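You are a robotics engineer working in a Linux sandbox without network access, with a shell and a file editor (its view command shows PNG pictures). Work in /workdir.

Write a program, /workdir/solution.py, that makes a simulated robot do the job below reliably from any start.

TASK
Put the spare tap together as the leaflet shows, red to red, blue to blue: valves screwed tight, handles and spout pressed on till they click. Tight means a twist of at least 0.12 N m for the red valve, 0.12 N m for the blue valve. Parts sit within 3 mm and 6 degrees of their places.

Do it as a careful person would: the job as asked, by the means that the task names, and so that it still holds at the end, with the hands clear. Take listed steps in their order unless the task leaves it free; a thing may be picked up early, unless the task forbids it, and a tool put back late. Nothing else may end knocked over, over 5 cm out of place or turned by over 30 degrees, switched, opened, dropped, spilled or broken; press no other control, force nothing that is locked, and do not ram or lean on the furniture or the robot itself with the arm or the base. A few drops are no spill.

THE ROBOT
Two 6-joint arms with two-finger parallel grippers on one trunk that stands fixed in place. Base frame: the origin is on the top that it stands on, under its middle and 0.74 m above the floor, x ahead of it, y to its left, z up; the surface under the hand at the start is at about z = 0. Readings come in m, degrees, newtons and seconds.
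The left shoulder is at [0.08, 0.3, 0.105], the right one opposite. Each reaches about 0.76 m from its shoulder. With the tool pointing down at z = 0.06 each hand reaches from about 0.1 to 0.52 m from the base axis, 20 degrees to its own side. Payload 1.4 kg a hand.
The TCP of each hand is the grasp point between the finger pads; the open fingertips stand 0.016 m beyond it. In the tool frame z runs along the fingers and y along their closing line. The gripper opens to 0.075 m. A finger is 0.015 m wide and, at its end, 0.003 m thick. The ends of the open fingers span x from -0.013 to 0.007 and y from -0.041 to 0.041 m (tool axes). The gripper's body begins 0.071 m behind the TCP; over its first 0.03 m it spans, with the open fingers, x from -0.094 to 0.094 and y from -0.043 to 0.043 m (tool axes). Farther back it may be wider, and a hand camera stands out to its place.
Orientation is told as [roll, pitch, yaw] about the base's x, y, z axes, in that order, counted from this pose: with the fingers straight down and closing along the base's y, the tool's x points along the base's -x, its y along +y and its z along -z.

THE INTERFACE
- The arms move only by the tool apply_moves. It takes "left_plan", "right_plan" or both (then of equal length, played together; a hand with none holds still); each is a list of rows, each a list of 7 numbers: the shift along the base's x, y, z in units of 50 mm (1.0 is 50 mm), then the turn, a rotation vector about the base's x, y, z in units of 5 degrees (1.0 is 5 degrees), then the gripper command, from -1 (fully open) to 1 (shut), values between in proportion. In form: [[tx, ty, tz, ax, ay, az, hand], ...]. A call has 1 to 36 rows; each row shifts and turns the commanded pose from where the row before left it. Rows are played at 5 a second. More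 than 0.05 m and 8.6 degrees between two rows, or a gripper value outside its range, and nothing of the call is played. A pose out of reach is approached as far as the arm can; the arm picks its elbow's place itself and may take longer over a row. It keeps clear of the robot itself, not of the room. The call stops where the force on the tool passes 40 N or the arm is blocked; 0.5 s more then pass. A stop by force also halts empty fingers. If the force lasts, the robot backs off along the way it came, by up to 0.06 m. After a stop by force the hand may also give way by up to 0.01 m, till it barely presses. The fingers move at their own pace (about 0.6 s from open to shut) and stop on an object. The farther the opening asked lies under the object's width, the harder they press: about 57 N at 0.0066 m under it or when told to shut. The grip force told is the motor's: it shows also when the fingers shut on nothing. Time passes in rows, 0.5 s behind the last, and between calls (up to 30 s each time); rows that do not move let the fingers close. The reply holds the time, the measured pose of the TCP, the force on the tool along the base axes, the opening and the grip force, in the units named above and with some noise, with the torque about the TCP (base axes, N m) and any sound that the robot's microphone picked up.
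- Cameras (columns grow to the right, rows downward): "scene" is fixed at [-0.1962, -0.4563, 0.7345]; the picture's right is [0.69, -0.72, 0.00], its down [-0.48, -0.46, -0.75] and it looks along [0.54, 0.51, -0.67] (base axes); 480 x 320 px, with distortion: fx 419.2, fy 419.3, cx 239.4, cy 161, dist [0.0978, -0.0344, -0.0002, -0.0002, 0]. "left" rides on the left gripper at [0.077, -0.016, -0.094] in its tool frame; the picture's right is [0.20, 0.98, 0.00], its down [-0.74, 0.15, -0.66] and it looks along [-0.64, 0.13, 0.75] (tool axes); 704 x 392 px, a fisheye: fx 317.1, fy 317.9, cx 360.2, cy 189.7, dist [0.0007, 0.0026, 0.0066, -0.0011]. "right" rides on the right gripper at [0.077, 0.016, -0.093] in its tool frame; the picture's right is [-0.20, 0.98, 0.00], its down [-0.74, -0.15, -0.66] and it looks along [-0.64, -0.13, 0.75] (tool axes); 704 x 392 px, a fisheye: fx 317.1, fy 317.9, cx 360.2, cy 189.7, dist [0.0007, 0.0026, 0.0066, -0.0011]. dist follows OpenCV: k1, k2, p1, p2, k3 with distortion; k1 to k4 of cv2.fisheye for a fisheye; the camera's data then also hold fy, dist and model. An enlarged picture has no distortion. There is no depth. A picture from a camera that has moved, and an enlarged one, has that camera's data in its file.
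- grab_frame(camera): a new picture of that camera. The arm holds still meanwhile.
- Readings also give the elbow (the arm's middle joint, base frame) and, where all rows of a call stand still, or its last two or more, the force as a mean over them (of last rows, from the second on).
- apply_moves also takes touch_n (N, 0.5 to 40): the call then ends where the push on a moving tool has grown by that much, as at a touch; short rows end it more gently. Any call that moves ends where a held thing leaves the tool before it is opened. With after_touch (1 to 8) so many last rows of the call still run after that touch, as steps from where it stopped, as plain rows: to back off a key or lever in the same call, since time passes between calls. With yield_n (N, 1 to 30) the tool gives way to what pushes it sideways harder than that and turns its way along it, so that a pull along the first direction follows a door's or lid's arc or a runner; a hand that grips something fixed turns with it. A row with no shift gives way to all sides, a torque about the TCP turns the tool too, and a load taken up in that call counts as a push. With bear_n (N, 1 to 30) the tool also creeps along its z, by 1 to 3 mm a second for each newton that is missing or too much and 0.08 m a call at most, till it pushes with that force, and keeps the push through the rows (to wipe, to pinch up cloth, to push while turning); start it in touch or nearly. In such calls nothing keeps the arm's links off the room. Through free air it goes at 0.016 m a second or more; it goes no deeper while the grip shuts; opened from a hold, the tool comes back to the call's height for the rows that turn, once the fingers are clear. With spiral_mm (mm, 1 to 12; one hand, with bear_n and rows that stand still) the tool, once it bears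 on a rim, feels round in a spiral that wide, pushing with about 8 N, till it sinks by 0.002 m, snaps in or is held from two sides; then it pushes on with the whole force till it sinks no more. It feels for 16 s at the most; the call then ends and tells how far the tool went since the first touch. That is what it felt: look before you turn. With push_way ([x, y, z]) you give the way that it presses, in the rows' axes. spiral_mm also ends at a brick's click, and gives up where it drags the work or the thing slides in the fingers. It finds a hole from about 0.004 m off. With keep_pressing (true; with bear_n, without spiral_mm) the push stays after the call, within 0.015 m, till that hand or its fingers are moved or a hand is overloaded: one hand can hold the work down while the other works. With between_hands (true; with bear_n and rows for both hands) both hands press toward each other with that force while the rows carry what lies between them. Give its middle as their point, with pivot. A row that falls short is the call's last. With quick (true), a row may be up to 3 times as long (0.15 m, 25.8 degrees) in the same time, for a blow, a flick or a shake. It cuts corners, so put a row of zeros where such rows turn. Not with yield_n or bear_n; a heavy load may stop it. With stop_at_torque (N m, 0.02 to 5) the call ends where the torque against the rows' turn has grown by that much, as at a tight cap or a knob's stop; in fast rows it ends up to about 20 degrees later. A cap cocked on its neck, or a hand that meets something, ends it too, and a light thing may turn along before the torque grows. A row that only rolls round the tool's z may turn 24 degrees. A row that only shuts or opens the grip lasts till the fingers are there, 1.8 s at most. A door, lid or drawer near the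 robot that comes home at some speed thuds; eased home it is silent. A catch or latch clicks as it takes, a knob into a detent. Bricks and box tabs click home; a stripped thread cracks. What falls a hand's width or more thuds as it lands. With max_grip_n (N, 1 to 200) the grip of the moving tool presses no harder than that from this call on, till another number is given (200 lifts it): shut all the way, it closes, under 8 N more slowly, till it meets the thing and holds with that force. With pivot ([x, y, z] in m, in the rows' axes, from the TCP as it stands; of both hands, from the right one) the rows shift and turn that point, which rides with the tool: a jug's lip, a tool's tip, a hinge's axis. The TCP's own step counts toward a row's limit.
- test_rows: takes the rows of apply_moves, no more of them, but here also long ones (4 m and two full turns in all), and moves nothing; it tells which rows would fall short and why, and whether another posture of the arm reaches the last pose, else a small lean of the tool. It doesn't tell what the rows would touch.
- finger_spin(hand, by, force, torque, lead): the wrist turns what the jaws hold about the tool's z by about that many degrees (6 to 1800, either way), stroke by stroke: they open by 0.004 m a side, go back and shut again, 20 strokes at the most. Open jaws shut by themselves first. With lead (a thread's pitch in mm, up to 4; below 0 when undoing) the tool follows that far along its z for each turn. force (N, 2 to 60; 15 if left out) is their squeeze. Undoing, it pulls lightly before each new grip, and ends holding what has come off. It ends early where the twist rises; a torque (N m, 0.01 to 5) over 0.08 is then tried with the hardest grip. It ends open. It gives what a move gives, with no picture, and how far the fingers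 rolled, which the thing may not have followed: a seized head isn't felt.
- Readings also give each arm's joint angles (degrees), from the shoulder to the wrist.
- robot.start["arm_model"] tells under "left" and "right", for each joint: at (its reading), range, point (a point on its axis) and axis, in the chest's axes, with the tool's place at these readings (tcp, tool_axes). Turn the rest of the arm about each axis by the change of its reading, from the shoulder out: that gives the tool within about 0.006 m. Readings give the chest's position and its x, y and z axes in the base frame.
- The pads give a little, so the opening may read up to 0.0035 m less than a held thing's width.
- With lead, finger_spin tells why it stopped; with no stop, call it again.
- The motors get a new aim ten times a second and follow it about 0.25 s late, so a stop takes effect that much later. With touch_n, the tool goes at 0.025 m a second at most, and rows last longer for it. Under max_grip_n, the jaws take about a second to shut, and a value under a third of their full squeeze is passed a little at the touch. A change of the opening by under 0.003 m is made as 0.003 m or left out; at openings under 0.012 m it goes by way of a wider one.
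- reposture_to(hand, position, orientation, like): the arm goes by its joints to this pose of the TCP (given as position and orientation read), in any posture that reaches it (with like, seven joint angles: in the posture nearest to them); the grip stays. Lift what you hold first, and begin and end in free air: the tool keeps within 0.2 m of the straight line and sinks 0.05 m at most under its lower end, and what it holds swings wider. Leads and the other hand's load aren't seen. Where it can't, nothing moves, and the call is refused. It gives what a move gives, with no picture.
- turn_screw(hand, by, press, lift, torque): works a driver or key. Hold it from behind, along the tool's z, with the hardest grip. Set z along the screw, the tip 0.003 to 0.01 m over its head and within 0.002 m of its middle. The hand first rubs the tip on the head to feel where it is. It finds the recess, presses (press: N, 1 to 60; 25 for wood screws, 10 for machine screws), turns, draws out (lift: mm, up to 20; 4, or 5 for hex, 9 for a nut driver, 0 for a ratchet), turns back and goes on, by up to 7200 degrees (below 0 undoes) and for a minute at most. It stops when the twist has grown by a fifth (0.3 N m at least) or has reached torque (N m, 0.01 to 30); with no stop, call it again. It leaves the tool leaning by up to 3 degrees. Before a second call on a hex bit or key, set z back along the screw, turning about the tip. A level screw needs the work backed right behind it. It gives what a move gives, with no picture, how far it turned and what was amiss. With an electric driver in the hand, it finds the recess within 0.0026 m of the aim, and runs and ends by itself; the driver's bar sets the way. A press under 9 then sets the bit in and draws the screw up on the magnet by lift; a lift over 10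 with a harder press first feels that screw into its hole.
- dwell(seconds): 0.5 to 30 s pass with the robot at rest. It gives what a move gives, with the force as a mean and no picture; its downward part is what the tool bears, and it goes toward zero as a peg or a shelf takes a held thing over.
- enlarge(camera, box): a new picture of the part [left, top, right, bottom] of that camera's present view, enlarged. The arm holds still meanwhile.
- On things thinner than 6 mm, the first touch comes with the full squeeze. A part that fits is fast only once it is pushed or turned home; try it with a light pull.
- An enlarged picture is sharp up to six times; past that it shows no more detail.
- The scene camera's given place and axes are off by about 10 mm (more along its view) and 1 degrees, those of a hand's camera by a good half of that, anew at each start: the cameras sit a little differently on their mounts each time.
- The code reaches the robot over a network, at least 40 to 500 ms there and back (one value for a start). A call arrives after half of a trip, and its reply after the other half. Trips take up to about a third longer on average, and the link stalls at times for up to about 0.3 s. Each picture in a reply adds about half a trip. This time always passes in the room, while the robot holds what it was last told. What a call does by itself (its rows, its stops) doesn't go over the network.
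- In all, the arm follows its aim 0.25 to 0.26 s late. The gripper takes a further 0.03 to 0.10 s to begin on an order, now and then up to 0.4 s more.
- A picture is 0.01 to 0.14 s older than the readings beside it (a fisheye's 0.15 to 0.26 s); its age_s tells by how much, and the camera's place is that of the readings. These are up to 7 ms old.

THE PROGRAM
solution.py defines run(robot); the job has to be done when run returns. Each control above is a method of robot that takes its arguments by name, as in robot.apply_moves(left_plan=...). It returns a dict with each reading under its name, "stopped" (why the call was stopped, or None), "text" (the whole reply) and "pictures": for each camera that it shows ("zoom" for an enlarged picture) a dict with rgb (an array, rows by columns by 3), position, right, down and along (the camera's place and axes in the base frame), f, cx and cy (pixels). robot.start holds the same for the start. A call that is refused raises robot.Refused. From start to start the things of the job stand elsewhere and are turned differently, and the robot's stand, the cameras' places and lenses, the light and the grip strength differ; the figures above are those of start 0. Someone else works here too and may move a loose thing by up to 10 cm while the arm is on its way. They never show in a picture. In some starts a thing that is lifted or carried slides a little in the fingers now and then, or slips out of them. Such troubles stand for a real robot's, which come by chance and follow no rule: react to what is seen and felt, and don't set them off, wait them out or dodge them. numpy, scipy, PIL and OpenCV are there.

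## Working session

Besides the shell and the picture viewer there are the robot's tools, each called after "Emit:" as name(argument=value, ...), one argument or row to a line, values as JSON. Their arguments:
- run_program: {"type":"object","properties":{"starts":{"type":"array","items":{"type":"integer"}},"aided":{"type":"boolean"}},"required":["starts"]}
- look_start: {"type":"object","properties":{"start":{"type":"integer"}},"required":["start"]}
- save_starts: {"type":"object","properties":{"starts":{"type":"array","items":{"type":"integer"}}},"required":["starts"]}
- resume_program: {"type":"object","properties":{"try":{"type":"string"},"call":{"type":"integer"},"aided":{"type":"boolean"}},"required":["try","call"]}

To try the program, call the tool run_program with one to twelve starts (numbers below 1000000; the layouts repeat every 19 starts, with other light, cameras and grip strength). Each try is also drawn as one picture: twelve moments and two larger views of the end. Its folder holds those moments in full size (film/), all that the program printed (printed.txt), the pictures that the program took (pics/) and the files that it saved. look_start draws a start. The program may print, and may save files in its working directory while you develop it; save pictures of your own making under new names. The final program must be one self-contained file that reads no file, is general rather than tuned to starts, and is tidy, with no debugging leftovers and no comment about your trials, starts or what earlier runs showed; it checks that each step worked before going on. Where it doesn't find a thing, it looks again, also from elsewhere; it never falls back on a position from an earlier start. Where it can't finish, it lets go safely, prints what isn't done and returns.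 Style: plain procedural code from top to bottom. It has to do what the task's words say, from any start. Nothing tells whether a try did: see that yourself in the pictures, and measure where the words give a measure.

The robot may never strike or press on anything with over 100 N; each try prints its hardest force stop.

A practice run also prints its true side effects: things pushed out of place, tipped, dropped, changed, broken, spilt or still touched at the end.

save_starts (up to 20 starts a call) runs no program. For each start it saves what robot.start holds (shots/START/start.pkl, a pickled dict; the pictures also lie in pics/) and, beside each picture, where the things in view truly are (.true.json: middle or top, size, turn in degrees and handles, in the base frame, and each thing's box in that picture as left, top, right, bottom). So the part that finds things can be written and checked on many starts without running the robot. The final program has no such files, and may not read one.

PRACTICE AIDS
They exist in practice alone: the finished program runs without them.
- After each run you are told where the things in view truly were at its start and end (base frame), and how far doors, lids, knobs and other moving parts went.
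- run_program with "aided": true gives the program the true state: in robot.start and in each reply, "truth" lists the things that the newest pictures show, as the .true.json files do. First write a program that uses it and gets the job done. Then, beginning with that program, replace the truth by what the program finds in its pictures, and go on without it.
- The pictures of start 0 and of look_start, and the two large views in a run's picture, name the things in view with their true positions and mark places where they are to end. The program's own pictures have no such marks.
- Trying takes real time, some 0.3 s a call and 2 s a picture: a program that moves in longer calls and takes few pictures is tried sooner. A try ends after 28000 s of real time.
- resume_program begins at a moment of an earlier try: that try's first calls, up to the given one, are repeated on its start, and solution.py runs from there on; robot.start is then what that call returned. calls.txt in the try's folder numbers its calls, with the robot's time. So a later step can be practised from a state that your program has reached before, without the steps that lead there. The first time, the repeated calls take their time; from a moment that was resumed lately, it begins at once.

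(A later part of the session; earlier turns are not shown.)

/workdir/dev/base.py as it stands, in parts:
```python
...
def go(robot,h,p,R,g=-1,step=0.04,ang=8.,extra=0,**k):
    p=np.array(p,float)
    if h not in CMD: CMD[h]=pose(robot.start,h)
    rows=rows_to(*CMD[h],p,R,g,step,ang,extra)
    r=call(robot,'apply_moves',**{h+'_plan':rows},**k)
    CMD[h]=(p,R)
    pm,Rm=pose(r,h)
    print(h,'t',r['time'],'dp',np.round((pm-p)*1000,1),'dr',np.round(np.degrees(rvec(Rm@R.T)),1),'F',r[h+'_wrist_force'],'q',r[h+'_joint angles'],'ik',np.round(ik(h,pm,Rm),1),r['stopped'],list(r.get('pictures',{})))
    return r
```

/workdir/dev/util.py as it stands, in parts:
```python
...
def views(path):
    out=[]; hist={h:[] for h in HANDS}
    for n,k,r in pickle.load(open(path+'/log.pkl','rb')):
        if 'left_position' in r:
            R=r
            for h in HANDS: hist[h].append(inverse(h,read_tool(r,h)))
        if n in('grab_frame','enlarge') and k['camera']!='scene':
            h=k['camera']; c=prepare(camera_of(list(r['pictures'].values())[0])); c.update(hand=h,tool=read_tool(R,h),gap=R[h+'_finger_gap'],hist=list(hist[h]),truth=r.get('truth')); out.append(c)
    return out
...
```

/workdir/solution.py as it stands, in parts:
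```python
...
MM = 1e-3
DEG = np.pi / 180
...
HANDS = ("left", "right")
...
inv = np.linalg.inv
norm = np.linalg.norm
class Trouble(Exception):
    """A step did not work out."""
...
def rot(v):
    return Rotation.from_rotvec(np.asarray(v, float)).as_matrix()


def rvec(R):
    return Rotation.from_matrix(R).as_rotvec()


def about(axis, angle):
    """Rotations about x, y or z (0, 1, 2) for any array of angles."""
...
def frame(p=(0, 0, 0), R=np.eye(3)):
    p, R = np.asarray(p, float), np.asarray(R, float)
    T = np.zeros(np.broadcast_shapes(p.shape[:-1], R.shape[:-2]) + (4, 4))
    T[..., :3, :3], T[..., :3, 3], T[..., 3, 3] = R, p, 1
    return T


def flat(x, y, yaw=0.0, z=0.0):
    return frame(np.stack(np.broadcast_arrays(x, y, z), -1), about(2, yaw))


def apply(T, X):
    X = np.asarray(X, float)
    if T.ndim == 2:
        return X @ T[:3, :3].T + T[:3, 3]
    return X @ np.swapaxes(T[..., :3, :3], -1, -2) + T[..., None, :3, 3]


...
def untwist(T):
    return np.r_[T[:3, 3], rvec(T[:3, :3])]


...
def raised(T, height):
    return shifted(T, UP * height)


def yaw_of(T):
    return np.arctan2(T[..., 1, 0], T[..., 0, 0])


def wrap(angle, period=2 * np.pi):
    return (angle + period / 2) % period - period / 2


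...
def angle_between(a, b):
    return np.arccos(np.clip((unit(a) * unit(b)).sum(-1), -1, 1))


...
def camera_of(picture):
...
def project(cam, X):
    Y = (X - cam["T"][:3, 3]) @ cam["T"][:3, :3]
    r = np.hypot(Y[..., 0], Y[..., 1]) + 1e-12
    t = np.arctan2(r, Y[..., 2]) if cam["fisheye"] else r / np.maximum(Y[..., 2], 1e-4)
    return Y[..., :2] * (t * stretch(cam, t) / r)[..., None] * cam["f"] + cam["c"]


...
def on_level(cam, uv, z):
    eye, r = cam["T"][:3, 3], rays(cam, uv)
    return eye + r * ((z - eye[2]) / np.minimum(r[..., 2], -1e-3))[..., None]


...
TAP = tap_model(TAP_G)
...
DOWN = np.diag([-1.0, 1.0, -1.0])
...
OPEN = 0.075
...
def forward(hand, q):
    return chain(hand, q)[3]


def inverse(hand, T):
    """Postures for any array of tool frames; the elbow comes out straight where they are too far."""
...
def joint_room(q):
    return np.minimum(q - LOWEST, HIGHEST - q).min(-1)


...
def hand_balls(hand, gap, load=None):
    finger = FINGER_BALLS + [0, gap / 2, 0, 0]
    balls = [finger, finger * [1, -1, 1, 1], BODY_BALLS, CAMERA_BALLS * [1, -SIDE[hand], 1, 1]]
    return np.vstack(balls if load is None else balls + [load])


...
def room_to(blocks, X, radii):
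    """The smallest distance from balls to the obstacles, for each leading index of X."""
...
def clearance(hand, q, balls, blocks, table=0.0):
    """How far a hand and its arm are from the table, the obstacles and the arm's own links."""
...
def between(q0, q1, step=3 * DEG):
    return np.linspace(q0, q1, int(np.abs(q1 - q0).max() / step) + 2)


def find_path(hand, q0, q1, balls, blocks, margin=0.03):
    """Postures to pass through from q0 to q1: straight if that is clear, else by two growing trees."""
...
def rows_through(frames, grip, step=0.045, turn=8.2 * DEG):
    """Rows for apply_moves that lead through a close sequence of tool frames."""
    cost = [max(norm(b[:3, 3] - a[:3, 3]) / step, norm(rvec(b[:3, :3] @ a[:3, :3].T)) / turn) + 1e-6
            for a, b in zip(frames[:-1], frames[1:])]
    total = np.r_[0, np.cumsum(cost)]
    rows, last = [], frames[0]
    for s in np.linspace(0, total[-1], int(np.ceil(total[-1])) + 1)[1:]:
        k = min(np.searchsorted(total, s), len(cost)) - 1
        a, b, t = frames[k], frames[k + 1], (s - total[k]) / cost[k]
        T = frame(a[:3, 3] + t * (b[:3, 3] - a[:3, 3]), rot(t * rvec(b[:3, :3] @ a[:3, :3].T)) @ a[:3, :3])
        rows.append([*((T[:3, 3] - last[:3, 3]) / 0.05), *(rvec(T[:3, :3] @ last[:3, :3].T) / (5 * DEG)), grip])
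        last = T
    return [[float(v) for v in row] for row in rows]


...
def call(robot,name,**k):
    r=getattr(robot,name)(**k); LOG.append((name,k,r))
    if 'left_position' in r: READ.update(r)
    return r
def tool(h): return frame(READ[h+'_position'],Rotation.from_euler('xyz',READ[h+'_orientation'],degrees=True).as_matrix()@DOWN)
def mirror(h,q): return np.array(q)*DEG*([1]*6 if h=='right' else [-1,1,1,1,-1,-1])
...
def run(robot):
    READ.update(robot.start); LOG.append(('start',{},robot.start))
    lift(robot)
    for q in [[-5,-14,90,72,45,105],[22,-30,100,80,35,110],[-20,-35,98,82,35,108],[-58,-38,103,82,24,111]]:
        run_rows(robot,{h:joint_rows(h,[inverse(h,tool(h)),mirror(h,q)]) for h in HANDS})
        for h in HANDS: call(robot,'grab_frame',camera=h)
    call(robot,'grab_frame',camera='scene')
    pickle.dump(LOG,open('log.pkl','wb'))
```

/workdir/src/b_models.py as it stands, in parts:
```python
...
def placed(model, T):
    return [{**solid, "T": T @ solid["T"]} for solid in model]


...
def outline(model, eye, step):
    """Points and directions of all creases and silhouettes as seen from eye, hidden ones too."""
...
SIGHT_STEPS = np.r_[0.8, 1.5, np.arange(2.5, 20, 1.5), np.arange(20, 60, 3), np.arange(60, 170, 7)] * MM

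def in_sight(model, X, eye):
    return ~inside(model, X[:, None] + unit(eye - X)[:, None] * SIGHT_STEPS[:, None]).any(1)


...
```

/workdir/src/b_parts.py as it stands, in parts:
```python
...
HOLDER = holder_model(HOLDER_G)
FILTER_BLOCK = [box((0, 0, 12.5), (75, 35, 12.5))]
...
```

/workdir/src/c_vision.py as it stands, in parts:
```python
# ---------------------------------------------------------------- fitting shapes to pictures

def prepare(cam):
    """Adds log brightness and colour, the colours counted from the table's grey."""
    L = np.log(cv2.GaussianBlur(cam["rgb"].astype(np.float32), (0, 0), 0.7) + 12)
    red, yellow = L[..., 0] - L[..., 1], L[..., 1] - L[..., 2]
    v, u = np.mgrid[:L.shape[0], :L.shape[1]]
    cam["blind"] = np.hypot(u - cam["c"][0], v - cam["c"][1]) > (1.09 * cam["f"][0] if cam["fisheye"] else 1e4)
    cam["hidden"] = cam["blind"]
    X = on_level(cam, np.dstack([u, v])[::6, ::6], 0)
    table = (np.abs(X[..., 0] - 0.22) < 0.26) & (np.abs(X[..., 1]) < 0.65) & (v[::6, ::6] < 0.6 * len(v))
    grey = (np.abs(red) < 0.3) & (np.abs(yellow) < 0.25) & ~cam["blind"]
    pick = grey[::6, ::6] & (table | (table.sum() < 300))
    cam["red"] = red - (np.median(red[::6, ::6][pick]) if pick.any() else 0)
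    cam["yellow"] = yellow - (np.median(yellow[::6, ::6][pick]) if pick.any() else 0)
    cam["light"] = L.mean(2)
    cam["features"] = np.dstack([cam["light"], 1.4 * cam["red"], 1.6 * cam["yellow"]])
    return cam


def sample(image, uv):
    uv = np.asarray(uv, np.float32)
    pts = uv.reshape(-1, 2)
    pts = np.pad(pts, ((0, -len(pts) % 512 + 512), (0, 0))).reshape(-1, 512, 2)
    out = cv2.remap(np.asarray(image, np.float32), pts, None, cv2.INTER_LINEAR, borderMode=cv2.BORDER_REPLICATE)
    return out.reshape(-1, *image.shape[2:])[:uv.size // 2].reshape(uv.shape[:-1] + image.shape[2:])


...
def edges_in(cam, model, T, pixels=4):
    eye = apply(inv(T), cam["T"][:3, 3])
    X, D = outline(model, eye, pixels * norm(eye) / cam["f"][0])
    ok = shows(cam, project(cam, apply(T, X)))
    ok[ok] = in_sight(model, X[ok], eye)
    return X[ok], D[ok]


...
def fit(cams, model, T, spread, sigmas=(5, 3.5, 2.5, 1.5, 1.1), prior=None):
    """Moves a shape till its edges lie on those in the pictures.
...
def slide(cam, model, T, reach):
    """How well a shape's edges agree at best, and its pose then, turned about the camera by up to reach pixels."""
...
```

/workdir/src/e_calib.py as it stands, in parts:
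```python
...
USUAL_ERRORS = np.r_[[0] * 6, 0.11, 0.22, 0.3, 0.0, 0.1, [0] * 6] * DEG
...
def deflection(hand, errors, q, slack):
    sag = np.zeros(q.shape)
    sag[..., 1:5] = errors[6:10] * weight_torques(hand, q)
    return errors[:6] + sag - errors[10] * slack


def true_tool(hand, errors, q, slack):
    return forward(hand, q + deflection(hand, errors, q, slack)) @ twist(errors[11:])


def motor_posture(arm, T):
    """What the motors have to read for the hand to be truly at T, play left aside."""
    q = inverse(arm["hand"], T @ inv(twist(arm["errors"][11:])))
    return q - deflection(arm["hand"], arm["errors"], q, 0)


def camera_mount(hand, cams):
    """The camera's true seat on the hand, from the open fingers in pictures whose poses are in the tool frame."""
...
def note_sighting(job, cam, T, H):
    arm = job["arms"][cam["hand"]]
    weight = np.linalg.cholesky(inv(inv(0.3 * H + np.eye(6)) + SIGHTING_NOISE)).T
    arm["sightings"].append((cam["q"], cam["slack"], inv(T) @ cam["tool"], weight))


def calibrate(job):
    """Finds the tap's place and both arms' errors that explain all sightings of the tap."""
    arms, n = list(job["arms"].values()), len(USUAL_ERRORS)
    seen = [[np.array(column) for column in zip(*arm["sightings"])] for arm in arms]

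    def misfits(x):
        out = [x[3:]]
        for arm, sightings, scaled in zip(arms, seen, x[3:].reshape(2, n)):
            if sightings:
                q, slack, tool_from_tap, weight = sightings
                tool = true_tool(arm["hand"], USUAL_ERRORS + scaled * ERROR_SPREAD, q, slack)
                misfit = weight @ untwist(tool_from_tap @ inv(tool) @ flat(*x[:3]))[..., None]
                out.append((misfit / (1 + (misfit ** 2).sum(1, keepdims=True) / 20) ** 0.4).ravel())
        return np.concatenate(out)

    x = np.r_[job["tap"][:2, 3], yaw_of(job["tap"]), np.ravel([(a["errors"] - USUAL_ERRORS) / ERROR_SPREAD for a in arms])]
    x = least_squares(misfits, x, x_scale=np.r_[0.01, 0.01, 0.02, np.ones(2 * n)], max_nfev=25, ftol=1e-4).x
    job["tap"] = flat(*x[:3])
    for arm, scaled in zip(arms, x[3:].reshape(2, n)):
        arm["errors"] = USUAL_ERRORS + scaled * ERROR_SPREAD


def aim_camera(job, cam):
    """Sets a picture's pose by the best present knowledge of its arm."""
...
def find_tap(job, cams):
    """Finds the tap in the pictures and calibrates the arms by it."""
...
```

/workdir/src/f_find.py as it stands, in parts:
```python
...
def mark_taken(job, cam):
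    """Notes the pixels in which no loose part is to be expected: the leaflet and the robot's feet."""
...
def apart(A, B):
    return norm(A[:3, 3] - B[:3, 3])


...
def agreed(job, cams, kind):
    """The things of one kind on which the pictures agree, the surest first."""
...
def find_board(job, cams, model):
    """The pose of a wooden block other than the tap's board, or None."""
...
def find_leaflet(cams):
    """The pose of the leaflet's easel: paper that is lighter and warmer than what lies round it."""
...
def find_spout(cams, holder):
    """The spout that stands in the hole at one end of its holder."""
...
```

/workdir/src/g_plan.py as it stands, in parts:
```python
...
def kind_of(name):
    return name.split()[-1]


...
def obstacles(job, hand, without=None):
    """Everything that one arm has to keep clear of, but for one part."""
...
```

```bash
cd /workdir
python3 - <<'E'
s=open('src/e_calib.py').read()
s=s.replace('''    return q - deflection(arm["hand"], arm["errors"], q, 0)
''','''    guess = q - deflection(arm["hand"], arm["errors"], q, 0)
    return q - deflection(arm["hand"], arm["errors"], guess, 0)
''')
s=s.replace('''    job["tap"] = flat(*x[:3])
    for arm''','''    change, job["tap"] = flat(*x[:3]) @ inv(job["tap"]), flat(*x[:3])
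    for poses in (job["parts"], job["things"]):
        poses.update({name: change @ T for name, T in poses.items()})
    for arm''')
open('src/e_calib.py','w').write(s)
s=open('src/c_vision.py').read()
s=s.replace('''    ok[ok] = in_sight(model, X[ok], eye)
''','''    ok[ok] = in_sight(model, X[ok], eye)
    ok[ok] = in_sight(cam.get("screen", ()), apply(T, X[ok]), cam["T"][:3, 3], SIGHT_STEPS[2:])
''')
open('src/c_vision.py','w').write(s)
s=open('src/b_models.py').read()
s=s.replace("def in_sight(model, X, eye):","def in_sight(model, X, eye, steps=SIGHT_STEPS):").replace("* SIGHT_STEPS[:, None]","* steps[:, None]")
open('src/b_models.py','w').write(s)
E
cat > src/h_act.py <<'E'
# ---------------------------------------------------------------- moving

def mirrored(hand, degrees):
    """A posture that is given for the right arm."""
    return np.array(degrees) * DEG * ([1] * 6 if hand == "right" else [-1, 1, 1, 1, -1, -1])


def read_pose(reply, hand):
    R = Rotation.from_euler("xyz", reply[hand + "_orientation"], degrees=True).as_matrix()
    return frame(reply[hand + "_position"], R @ DOWN)


def new_job(robot):
    job = {"robot": robot, "arms": {}, "things": {}, "parts": {}, "seated": []}
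    for hand in HANDS:
        tool = read_pose(robot.start, hand)
        job["arms"][hand] = {"hand": hand, "errors": USUAL_ERRORS, "sightings": [], "q": inverse(hand, tool), "slack": np.zeros(6),
                             "mount": inv(tool) @ camera_of(robot.start["pictures"][hand])["T"], "opening": OPEN, "load": None}
    note_readings(job, robot.start)
    return job


def note_readings(job, reply):
    for hand, arm in job["arms"].items():
        q = inverse(hand, read_pose(reply, hand))
        arm["slack"] = np.clip(arm["slack"] + (q - arm["q"]) / max(arm["errors"][10], 0.1 * DEG), -1, 1)
        arm.update(q=q, gap=reply[hand + "_finger_gap"], force=np.array(reply[hand + "_wrist_force"]))


def call(job, control, **arguments):
    try:
        reply = getattr(job["robot"], control)(**arguments)
    except job["robot"].Refused as refusal:
        raise Trouble(f"{control} was refused: {refusal}")
    if "left_position" in reply:
        note_readings(job, reply)
    return reply


def tool_of(arm):
    return true_tool(arm["hand"], arm["errors"], arm["q"], arm["slack"])


def play(job, paths, pace=1.0, rest=0, **options):
    """Leads the arms through close sequences of postures; pace is a share of the top speed."""
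    plans = {}
    for hand, path in paths.items():
        arm = job["arms"][hand]
        plans[hand] = rows_through(forward(hand, np.vstack([arm["q"], path])), 1 - 2 * arm["opening"] / OPEN, 0.045 * pace, 8.2 * DEG * pace)
    count = max(map(len, plans.values())) + rest
    for first in range(0, count, 36):
        rows = {hand + "_plan": (plan + [[0.0] * 6 + plan[-1][6:]] * (count - len(plan)))[first:first + 36] for hand, plan in plans.items()}
        reply = call(job, "apply_moves", **rows, **options)
        if reply["stopped"]:
            return reply
    for hand, path in paths.items():
        arm = job["arms"][hand]
        for left_to_go in arm["q"] - path:
            arm["slack"] = np.where(np.abs(left_to_go) > 1.5 * DEG, np.sign(left_to_go), arm["slack"])
    return reply


def glide(job, arm, T, pace=0.4, rest=0, **options):
    """Moves a hand straight to where it is truly at T."""
    start = tool_of(arm)
    t = np.linspace(0, 1, int(apart(start, T) / 0.004 + norm(untwist(inv(start) @ T)[3:]) / (2 * DEG)) + 2)[:, None]
    R = rot(t * rvec(T[:3, :3] @ start[:3, :3].T)) @ start[:3, :3]
    q = motor_posture(arm, frame(start[:3, 3] + t * (T[:3, 3] - start[:3, 3]), R))
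    slack = np.clip(arm["slack"] + (q[1:] - q[0]) / (0.05 * DEG), -1, 1)
    return play(job, {arm["hand"]: q[1:] + arm["errors"][10] * slack}, pace, rest, **options)


def settle_at(job, arm, T, within=0.0007):
    """Glides to T, and again while the readings show that the hand has stopped short."""
    for _ in range(4):
        if glide(job, arm, T, rest=1)["stopped"]:
            raise Trouble(f"the {arm['hand']} hand met something")
        if apart(tool_of(arm), T) < within:
            break


def set_opening(job, arm, opening, **options):
    arm["opening"] = min(opening, OPEN)
    return call(job, "apply_moves", **{arm["hand"] + "_plan": [[0.0] * 6 + [1 - 2 * arm["opening"] / OPEN]] * 2}, **options)


def load_balls(arm):
    if arm["load"] is None:
        return hand_balls(arm["hand"], max(arm["gap"], arm["opening"]))
    balls = KINDS[kind_of(arm["load"])]["balls"]
    return hand_balls(arm["hand"], arm["gap"], np.c_[apply(arm["held"], balls[:, :3]), balls[:, 3]])


def travel(job, arm, q):
    """Takes an arm round all known obstacles to a posture."""
    for _ in range(2):
        corners = find_path(arm, arm["q"], q, load_balls(arm), obstacles(job, arm["hand"], arm["load"]))
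        path = np.vstack([between(a, b, 2 * DEG)[1:] for a, b in zip(corners[:-1], corners[1:])])
        reply = play(job, {arm["hand"]: path}, 0.8, 1)
        if reply["stopped"]:
            raise Trouble(f"the {arm['hand']} arm was stopped on its way: {reply['stopped']}")
        if np.abs(arm["q"] - q).max() < 4 * DEG:
            return
    raise Trouble(f"the {arm['hand']} arm didn't get where it should")


PARKED = (-58, -38, 103, 82, 24, 111)


def make_way(job, hand):
    """Parks the other arm, and gives this one."""
    other = job["arms"][HANDS[hand == "left"]]
    if np.abs(other["q"] - mirrored(other["hand"], PARKED)).max() > 6 * DEG:
        travel(job, other, mirrored(other["hand"], PARKED))
    return job["arms"][hand]


# ---------------------------------------------------------------- looking

def look(job, arm):
    reply = call(job, "grab_frame", camera=arm["hand"])
    cam = prepare(camera_of(reply["pictures"][arm["hand"]]))
    cam.update({key: arm[key] for key in ("hand", "q", "slack", "gap")})
    return aim_camera(job, cam)


def look_closer(job, cam, model, T):
    """An enlarged picture of a shape that is in the hand camera's present view."""
    uv = project(cam, apply(T, outline(model, apply(inv(T), cam["T"][:3, 3]), 0.004)[0]))
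    size = min(np.ptp(uv, axis=0).max() + 50, 300)
    corner = np.clip((uv.min(0) + uv.max(0) - size) / 2, 0, np.array(cam["hidden"].shape[::-1]) - size)
    reply = call(job, "enlarge", camera=cam["hand"], box=[int(v) for v in np.r_[corner, corner + size]])
    zoom = camera_of(reply["pictures"]["zoom"])
    zoom = {**zoom, "rgb": cv2.resize(zoom["rgb"], None, fx=0.75, fy=0.75, interpolation=cv2.INTER_AREA),
            "f": zoom["f"] * 0.75, "c": (zoom["c"] + 0.5) * 0.75 - 0.5}
    zoom = prepare(zoom, cam["cast"])
    zoom.update({key: cam[key] for key in ("hand", "q", "slack", "gap")})
    return aim_camera(job, zoom)


def screened(job, cam, without):
    """A picture that knows which things other than one may hide what lies behind them."""
    solids = placed(TAP, job["tap"]) if without != "tap" else []
    if "holder" in job["things"] and without != "holder":
        solids = solids + placed(HOLDER[:1], job["things"]["holder"])
    arm = job["arms"][cam["hand"]]
    for name, T in job["parts"].items():
        if name != without:
            solids = solids + placed(KINDS[kind_of(name)]["model"], cam["tool"] @ arm["held"] if name == arm["load"] else T)
    return {**cam, "screen": solids}


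def refit(cam, model, T, axes, spread, reach):
    """Fits a shape that is near T; spread (mm, degrees) tells how it may have moved along and about the axes."""
    local = inv(axes) @ T
    model, spread = placed(model, local), np.array(spread) * np.repeat([MM, DEG], 3)
    fitted, quality, H = fit([cam], model, slide(cam, model, axes, reach)[1], spread, prior=axes)
    return fitted @ local, quality, H


def sight_tap(job, cam):
    """The tap's pose in this picture, or None; a good sighting also improves the arm's calibration."""
    view = screened(job, cam, "tap")
    if len(edges_in(view, TAP, job["tap"])[0]) < 150:
        return None
    T, quality, H = refit(view, TAP, job["tap"], job["tap"], (10, 10, 10, 2, 2, 2), 24)
    if quality < 0.45:
        return None
    note_sighting(job, cam, T, H)
    seen = inv(cam["T"]) @ T
    calibrate(job)
    return aim_camera(job, cam)["T"] @ seen


def viewpoint(job, arm, point, distance=0.2, unlike=()):
    """The best posture in which a hand's camera looks at a point, from another side than those in unlike, and its merit."""
    tilt, heading, roll = (v.ravel() * DEG for v in np.meshgrid((5, 15, 25, 35, 45), range(0, 360, 30), range(0, 360, 20)))
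    R = about(2, heading) @ about(1, np.pi - tilt) @ about(2, roll)
    tools = frame(point - distance * R[..., 2], R @ about(0, -8 * DEG)) @ inv(arm["mount"])
    blocks = obstacles(job, arm["hand"])
    q = motor_posture(arm, tools)
    ok = joint_room(q) > 3 * DEG
    if not ok.any():
        return None, -9
    q, way, tilt = q[ok], -R[ok, :, 2], tilt[ok]
    room = clearance(arm, q, hand_balls(arm["hand"], OPEN), blocks)
    sight = room_to(blocks, point + way[:, None] * np.arange(0.06, distance, 0.01)[:, None], 0.0)
    merit = np.minimum(room / 0.03, 1) + np.minimum(sight / 0.03, 1) - tilt - 0.1 * np.abs(q - arm["q"]).max(1) - 9 * (room < 0.015)
    for eye in unlike:
        merit -= 2 * np.maximum(1 - angle_between(way, eye - point) / (35 * DEG), 0)
    return q[merit.argmax()], merit.max()


SURVEY = ((6, -12, 100, 79, -42, -77), (-5, -14, 90, 72, 45, 105), (22, -30, 100, 80, 35, 110), (-20, -35, 98, 82, 35, 108), PARKED)


def survey(job):
    """Lifts both hands, looks the table over, and finds the tap and everything round it."""
    arms, cams = job["arms"].values(), []
    starts = {arm["hand"]: forward(arm["hand"], arm["q"]) for arm in arms}
    lifted = {hand: np.array([raised(T, 0.02), frame(T[:3, 3] * [1, 1, 0] + [-0.01, 0, 0.27], about(1, -33 * DEG) @ DOWN)])
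              for hand, T in starts.items()}
    play(job, {hand: inverse(hand, T) for hand, T in lifted.items()})
    for posture in SURVEY:
        play(job, {arm["hand"]: between(arm["q"], mirrored(arm["hand"], posture), 2 * DEG)[1:] for arm in arms}, rest=1)
        cams += [look(job, arm) for arm in arms]
    for arm in arms:
        arm["mount"] = camera_mount(arm["hand"], [{**cam, "T": arm["mount"], "hidden": cam["blind"]} for cam in cams if cam["hand"] == arm["hand"]])
    find_tap(job, [aim_camera(job, cam) for cam in cams])
    job["things"]["leaflet"] = find_leaflet(cams)
    for cam in cams:
        mark_taken(job, cam)
    holder = find_board(job, cams, HOLDER)
    if holder is not None:
        job["things"]["holder"] = holder
        job["parts"]["spout"] = find_spout(cams, holder)[0]
    kit = find_board(job, cams, FILTER_BLOCK)
    if kit is not None:
        job["things"]["kit"] = flat(*kit[:2, 3], wrap(yaw_of(kit), np.pi))
    for kind in FINDERS:
        for found in agreed(job, cams, kind):
            names = [f"{colour} {kind}" for colour in COLOURS if found["colour"] in (colour, None)]
            names = [name for name in names if name not in job["parts"]]
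            if names:
                job["parts"][names[0]] = found["T"]


E
python3 - <<'E'
s=open('/workdir/src/c_vision.py').read()
a=s.index('def prepare'); b=s.index('def sample')
s=s[:a]+'''def prepare(cam, cast=None):
    """Adds log brightness and colour, the colours counted from the table's grey unless their cast is given."""
    L = np.log(cv2.GaussianBlur(cam["rgb"].astype(np.float32), (0, 0), 0.7) + 12)
    red, yellow = L[..., 0] - L[..., 1], L[..., 1] - L[..., 2]
    v, u = np.mgrid[:L.shape[0], :L.shape[1]]
    cam["blind"] = np.hypot(u - cam["c"][0], v - cam["c"][1]) > (1.09 * cam["f"][0] if cam["fisheye"] else 1e4)
    cam["hidden"] = cam["blind"]
    if cast is None:
        X = on_level(cam, np.dstack([u, v])[::6, ::6], 0)
        table = (np.abs(X[..., 0] - 0.22) < 0.26) & (np.abs(X[..., 1]) < 0.65) & (v[::6, ::6] < 0.6 * len(v))
        grey = (np.abs(red) < 0.3) & (np.abs(yellow) < 0.25) & ~cam["blind"]
        pick = grey[::6, ::6] & (table | (table.sum() < 300))
        cast = [np.median(channel[::6, ::6][pick]) if pick.any() else 0 for channel in (red, yellow)]
    cam.update(cast=cast, red=red - cast[0], yellow=yellow - cast[1], light=L.mean(2))
    cam["features"] = np.dstack([cam["light"], 1.4 * cam["red"], 1.6 * cam["yellow"]])
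    return cam


'''+s[b:]
open('/workdir/src/c_vision.py','w').write(s)
E
cat > dev/hooks.py <<'E'
# ---- development hooks
import pickle,time
np.set_printoptions(precision=2,suppress=True,linewidth=200)
SC=np.array([1e3]*3+[1/DEG]*3); DEV={'n':0,'k':0,'cams':[],'t':0}
_call=call
def call(job,control,**a):
    r=_call(job,control,**a); DEV['n']+=1; DEV['job']=job; DEV['t']=r.get('time',DEV['t']); DEV['last']=r
    if r.get('truth'): DEV['truth']=r['truth']
    if control not in('grab_frame','enlarge') and (r.get('stopped') or control!='apply_moves' or any(not k.endswith('_plan') for k in a) or 'short' in r['text']):
        txt=' '.join(l for l in r['text'].split('\n') if not l.startswith(('left_','right_','chest','time')))
        print('   #%d %s %s -> %s | %s'%(DEV['n'],control,{k:(np.round(v,3).tolist() if not isinstance(v,str) else v) for k,v in a.items() if not k.endswith('_plan')},r.get('stopped'),txt[:600]))
    return r
def dev_draw(cam,items,tag,scale=1):
    im=cam['rgb'][:,:,::-1].copy()
    im=np.clip(im*(110/max(np.median(im),40))**.6,0,255).astype(np.uint8)
    for (model,T),col in zip(items,[(0,255,0),(255,0,255),(0,255,255)]):
        X,D=edges_in(cam,model,T,4)
        for u in project(cam,apply(T,X)): cv2.circle(im,(int(round(u[0])),int(round(u[1]))),0,col,-1)
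    DEV['k']+=1; cv2.imwrite('d%03d_%03d_%s.png'%(DEV['k'],DEV['n'],tag),im)
def model_name(m):
    return next((n for n in('TAP','VALVE','SHROUD','HANDLE','SPOUT','HOLDER') if globals()[n] is m),'other').lower()
_refit=refit
def refit(cam,model,T,axes,spread,reach):
    r=_refit(cam,model,T,axes,spread,reach); n=model_name(model)
    dev_draw(cam,[(model,r[0])],n)
    print('   d%03d fit %s q=%.2f n=%d moved'%(DEV['k'],n,r[1],len(edges_in(cam,model,r[0])[0])),(untwist(inv(axes)@r[0]@inv(T)@axes)*SC).round(1))
    DEV['cams'].append(dict(name=n,k=DEV['k'],T=r[0],T0=T,axes=axes,spread=spread,reach=reach,q=r[1],cam={k:cam[k] for k in('rgb','f','c','fisheye','dist','hand','q','slack','gap','T','tool','cast','screen') if k in cam}))
    return r
def dev_save():
    job=DEV['job']; pickle.dump(({k:v for k,v in job.items() if k!='robot'},DEV['cams']),open('dev.pkl','wb'))
_run=run
def run(robot):
    try: _run(robot)
    finally: dev_save()
E
cat > dev/exp1.py <<'E'
def run(robot):
    job=new_job(robot); survey(job)
    print({k:(T[:3,3]*1e3).round() for k,T in job['parts'].items()})
    for h,a in job['arms'].items(): print(h,a['errors']/DEG)
    # close-ups of all kinds
    for name in('red valve','blue valve','spout','red handle','red shroud'):
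        kind=kind_of(name); model=KINDS[kind]['model']; eyes=[]
        for k in range(3):
            p=apply(job['parts'][name],[.04,0,.07] if kind=='spout' else MIDDLES[kind][:3,3])
            h=max(HANDS,key=lambda h:viewpoint(job,job['arms'][h],p,.28 if kind=='spout' else .19,eyes)[1]); arm=make_way(job,h)
            q,m=viewpoint(job,arm,p,.28 if kind=='spout' else .19,eyes); travel(job,arm,q); cam=look(job,arm); eyes.append(cam['T'][:3,3]); print(name,h,round(m,2))
            sight_tap(job,cam); T=job['parts'][name]
            T,q,_=refit(screened(job,cam,name),model,T,frame(p),(8,8,3,2,2,10),30); job['parts'][name]=T
            z=look_closer(job,cam,model,T); refit(screened(job,z,name),model,T,frame(p),(8,8,3,2,2,10),6)
    # small steps near the tap
    for h in HANDS:
        arm=make_way(job,h); q,m=viewpoint(job,arm,job['tap'][:3,3]+[0,0,.07],.2); travel(job,arm,q)
        print(h,'errors',arm['errors']/DEG)
        T0=None; cmd=np.zeros(3)
        for d in [(0,0,0),(0,0,0)]+[(0,2,0)]*3+[(0,-2,0)]*4+[(2,0,0)]*3+[(-2,0,0)]*4+[(0,0,-4)]*2:
            call(job,'apply_moves',**{h+'_plan':[[d[0]/50,d[1]/50,d[2]/50,0,0,0,-1],[0,0,0,0,0,0,-1]]}); cmd+=d
            cam=look(job,arm); T,qq,_=_refit(screened(job,cam,'tap'),TAP,job['tap'],job['tap'],(10,10,10,2,2,2),24)
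            true=job['tap']@inv(T)@cam['tool']; rd=forward(h,arm['q']); pred=tool_of(arm)
            if T0 is None: T0,R0,P0,q0=true,rd,pred,arm['q']
            print(cmd,'read',(rd-R0)[:3,3]*1e3,'pred',(pred-P0)[:3,3]*1e3,'true',(true-T0)[:3,3]*1e3,'dq',(arm['q']-q0)/DEG,'dqt',(inverse(h,true)-inverse(h,T0))/DEG,arm['force'])
E
cat > dev/build.sh <<'E'
#!/bin/bash
cd /workdir; cat src/*.py $1 dev/hooks.py > solution.py; python3 -c "import solution"
E
chmod +x dev/build.sh; dev/build.sh dev/exp1.py
```

```text
(no output)
```

Emit:
run_program(
  starts=[7],
  aided=true,
)

```text
start 7: the program ran to its end; ended at 189 s after 141 calls; force stops 0; side effects: none; picture: runs/011_start7/film.png
truly, at the start (base frame, m): valve shroud middle [0.154, 0.21, 0.014], turned -95.0 degrees; valve shroud middle [0.222, 0.313, 0.014], turned 171.0 degrees; red valve middle [0.229, -0.169, 0.013], turned -93.0 degrees; red cross handle middle [0.564, 0.314, 0.014], turned 150.0 degrees; blue valve middle [0.209, -0.047, 0.011], turned 172.0 degrees; blue cross handle middle [0.383, -0.042, 0.014], turned 135.0 degrees; swan spout middle [0.368, -0.153, 0.089], turned -97.0 degrees; valve holder middle [0.415, -0.23, 0.014], turned -93.0 degrees; filter spout middle [0.387, 0.448, 0.085], turned -30.0 degrees; spout holder middle [0.36, 0.48, 0.013], turned -90.0 degrees; hose connector middle [0.32, 0.48, 0.036], turned -90.0 degrees; flow knob middle [0.23, 0.48, 0.011], turned -90.0 degrees; filter housing middle [0.425, 0.585, 0.051], turned -90.0 degrees; filter housing middle [0.33, 0.585, 0.051], turned -90.0 degrees; tap leaflet middle [0.583, -0.019, 0.133], turned -92.0 degrees; filter housing middle [0.235, 0.585, 0.051], turned -90.0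 degrees
truly, at the end (base frame, m): valve shroud middle [0.154, 0.21, 0.014], turned -95.0 degrees; valve shroud middle [0.222, 0.313, 0.014], turned 171.0 degrees; red valve middle [0.229, -0.169, 0.013], turned -93.0 degrees; red cross handle middle [0.564, 0.314, 0.014], turned 150.0 degrees; blue valve middle [0.209, -0.047, 0.011], turned 172.0 degrees; blue cross handle middle [0.383, -0.042, 0.014], turned 135.0 degrees; swan spout middle [0.368, -0.153, 0.089], turned -97.0 degrees; filter spout middle [0.387, 0.448, 0.085], turned -30.0 degrees; hose connector middle [0.32, 0.48, 0.036], turned -90.0 degrees; valve holder middle [0.415, -0.23, 0.014], turned -93.0 degrees; flow knob middle [0.23, 0.48, 0.011], turned -90.0 degrees; filter housing middle [0.235, 0.585, 0.051], turned -90.0 degrees; tap leaflet middle [0.583, -0.019, 0.133], turned -92.0 degrees; filter housing middle [0.33, 0.585, 0.051], turned -90.0 degrees; spout holder middle [0.36, 0.48, 0.013], turned -90.0 degrees; filter housing middle [0.425, 0.585, 0.051], turned -90.0 degrees
1.53] dq [ 0.27  1.66 -2.08  0.46  0.01  0.07] dqt [ 0.14  1.59 -1.93  0.29  0.    0.01] [ 0.7 -0.6 -0.5]
[0. 4. 0.] read [ 0.1  4.5 -2.3] pred [-0.17  4.63 -3.08] true [ 0.03  4.36 -2.88] dq [ 0.21  1.29 -1.25  0.38 -0.01  0.12] dqt [ 0.23  1.26 -1.02  0.18 -0.11  0.14] [0.2 2.1 0.4]
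[0. 2. 0.] read [ 0.1  2.2 -2. ] pred [-0.58  2.32 -2.66] true [-0.41  2.26 -2.51] dq [ 0.09  0.82 -0.64  0.23 -0.01  0.11] dqt [ 0.2   0.64 -0.25 -0.1  -0.06  0.04] [0.3 1.1 0. ]
[0. 0. 0.] read [-0.3 -0.2 -1.1] pred [-1.05 -0.04 -1.71] true [-0.88  0.35 -1.43] dq [ 0.04  0.23 -0.02  0.17 -0.02  0.05] dqt [ 0.17  0.25  0.03  0.1  -0.01 -0.05] [0.2 0.3 0.2]
[ 0. -2.  0.] read [ 0.1 -2.9 -2.7] pred [-0.67 -2.79 -3.29] true [-0.81 -1.99 -2.96] dq [-0.14 -0.37  1.2  -0.54 -0.05 -0.16] dqt [ 0.04 -0.31  1.15 -0.55  0.02 -0.26] [-0.1  0.7 -0.3]
[ 2. -2.  0.] read [ 1.8 -2.3 -1.9] pred [ 0.98 -2.48 -2.43] true [ 0.59 -1.49 -1.87] dq [-0.4  -0.21  0.74 -0.46  0.   -0.4 ] dqt [-0.13 -0.29  0.86 -0.56 -0.06 -0.43] [0.1 0.3 0.1]
[ 4. -2.  0.] read [ 3.  -1.8 -2.5] pred [ 2.06 -2.11 -2.88] true [ 2.07 -0.76 -2.55] dq [-0.54 -0.14  0.76 -0.74 -0.04 -0.62] dqt [-0.34  0.03  0.56 -0.59 -0.05 -0.62] [-0.5 -0.8  0.3]
[ 6. -2.  0.] read [ 5.2 -2.7 -2.4] pred [ 4.21 -2.99 -2.88] true [ 4.23 -1.74 -2.56] dq [-0.92 -0.14  0.74 -0.81 -0.07 -0.99] dqt [-0.72 -0.16  0.79 -0.88 -0.07 -1.08] [-1.  -0.5  0.4]
[ 4. -2.  0.] read [ 4.5 -2.3 -2.2] pred [ 3.96 -2.73 -2.71] true [ 4.29 -1.83 -2.21] dq [-0.82 -0.17  0.69 -0.76  0.03 -1.01] dqt [-0.74 -0.23  0.79 -0.89 -0.04 -1.09] [ 0.3 -0.4 -0.4]
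[ 2. -2.  0.] read [ 2.3 -2.2 -2.6] pred [ 2.19 -2.38 -3.1 ] true [ 2.78 -2.63 -2.93] dq [-0.45 -0.29  1.   -0.78 -0.03 -0.69] dqt [-0.54 -0.35  1.16 -0.91 -0.05 -0.71] [1.2 1.6 0.9]
[ 0. -2.  0.] read [ 1.  -2.7 -3.1] pred [ 0.94 -2.96 -3.68] true [ 1.68 -2.75 -3.58] dq [-0.28 -0.43  1.32 -0.81  0.   -0.56] dqt [-0.36 -0.32  1.32 -0.88 -0.09 -0.53] [-0.4  0.8  0.5]
[-2. -2.  0.] read [-0.3 -2.3 -2.3] pred [-0.33 -2.47 -3.01] true [ 0.04 -2.27 -2.6 ] dq [-0.06 -0.53  1.28 -0.72 -0.   -0.3 ] dqt [-0.07 -0.39  1.21 -0.67 -0.1  -0.22] [ 0.5 -0.5 -0.5]
[-2. -2. -4.] read [-1.3 -3.  -5.6] pred [-1.4  -3.34 -6.07] true [-0.72 -2.92 -5.93] dq [ 0.07 -0.5   2.05 -1.2  -0.03 -0.03] dqt [ 0.   -0.38  1.96 -1.21 -0.04 -0.14] [-0.3 -0.6 -0.8]
[-2. -2. -8.] read [-1.7 -3.  -9.5] pred [-1.8  -3.4  -9.89] true [-0.79 -3.17 -9.55] dq [ 0.13 -0.49  2.91 -2.05 -0.02  0.04] dqt [-0.01 -0.44  2.85 -2.09 -0.02 -0.15] [ 0.4 -0.1 -0.7]
```

```bash
cd /workdir && ls && wc -l src/*.py dev/*.py && ls runs runs/011_start7 | head -120
```

```text
dev
pics
runs
shots
solution.py
src
start0
v
   139 src/a_geom.py
   102 src/b_models.py
    56 src/b_parts.py
   203 src/c_vision.py
   187 src/d_arm.py
   127 src/e_calib.py
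   187 src/f_find.py
   234 src/g_plan.py
   227 src/h_act.py
    44 dev/base.py
    28 dev/cam.py
     2 dev/env.py
    25 dev/exp1.py
   141 dev/fit.py
    34 dev/hooks.py
    17 dev/mini.py
    18 dev/mont.py
     8 dev/run_survey.py
    14 dev/sheet.py
    10 dev/t1.py
    31 dev/t10.py
    20 dev/t11.py
     7 dev/t12.py
     9 dev/t13.py
    11 dev/t14.py
    20 dev/t15.py
    16 dev/t16.py
    18 dev/t17.py
    34 dev/t18.py
    16 dev/t19.py
    29 dev/t2.py
    17 dev/t3.py
    15 dev/t4.py
    36 dev/t5.py
    23 dev/t6.py
    12 dev/t7.py
    11 dev/t8.py
    26 dev/t9.py
    74 dev/util.py
  2228 total
runs:
002_start1
003_start1
004_start1
005_start1
006_start1
008_start0
008_start3
008_start4
009_start10
009_start5
009_start7
009_start8
010_start1
010_start11
010_start12
010_start13
010_start14
010_start15
010_start16
010_start17
010_start18
010_start2
010_start6
010_start9
011_start7

runs/011_start7:
calls.txt
d001_018_tap.png
d002_018_valve.png
d003_019_valve.png
d004_021_tap.png
d005_021_valve.png
d006_022_valve.png
d007_024_tap.png
d008_024_valve.png
d009_025_valve.png
d010_027_tap.png
d011_027_valve.png
d012_028_valve.png
d013_030_tap.png
d014_030_valve.png
d015_031_valve.png
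d016_033_tap.png
d017_033_valve.png
d018_034_valve.png
d019_036_tap.png
d020_036_spout.png
d021_037_spout.png
d022_040_tap.png
d023_040_spout.png
d024_041_spout.png
d025_044_tap.png
d026_044_spout.png
d027_045_spout.png
d028_048_handle.png
d029_049_handle.png
d030_051_handle.png
d031_052_handle.png
d032_054_handle.png
d033_055_handle.png
d034_057_tap.png
d035_057_shroud.png
d036_058_shroud.png
d037_060_tap.png
d038_060_shroud.png
d039_061_shroud.png
d040_063_shroud.png
d041_064_shroud.png
dev.pkl
film
film.png
pics
printed.txt
solution.py
```

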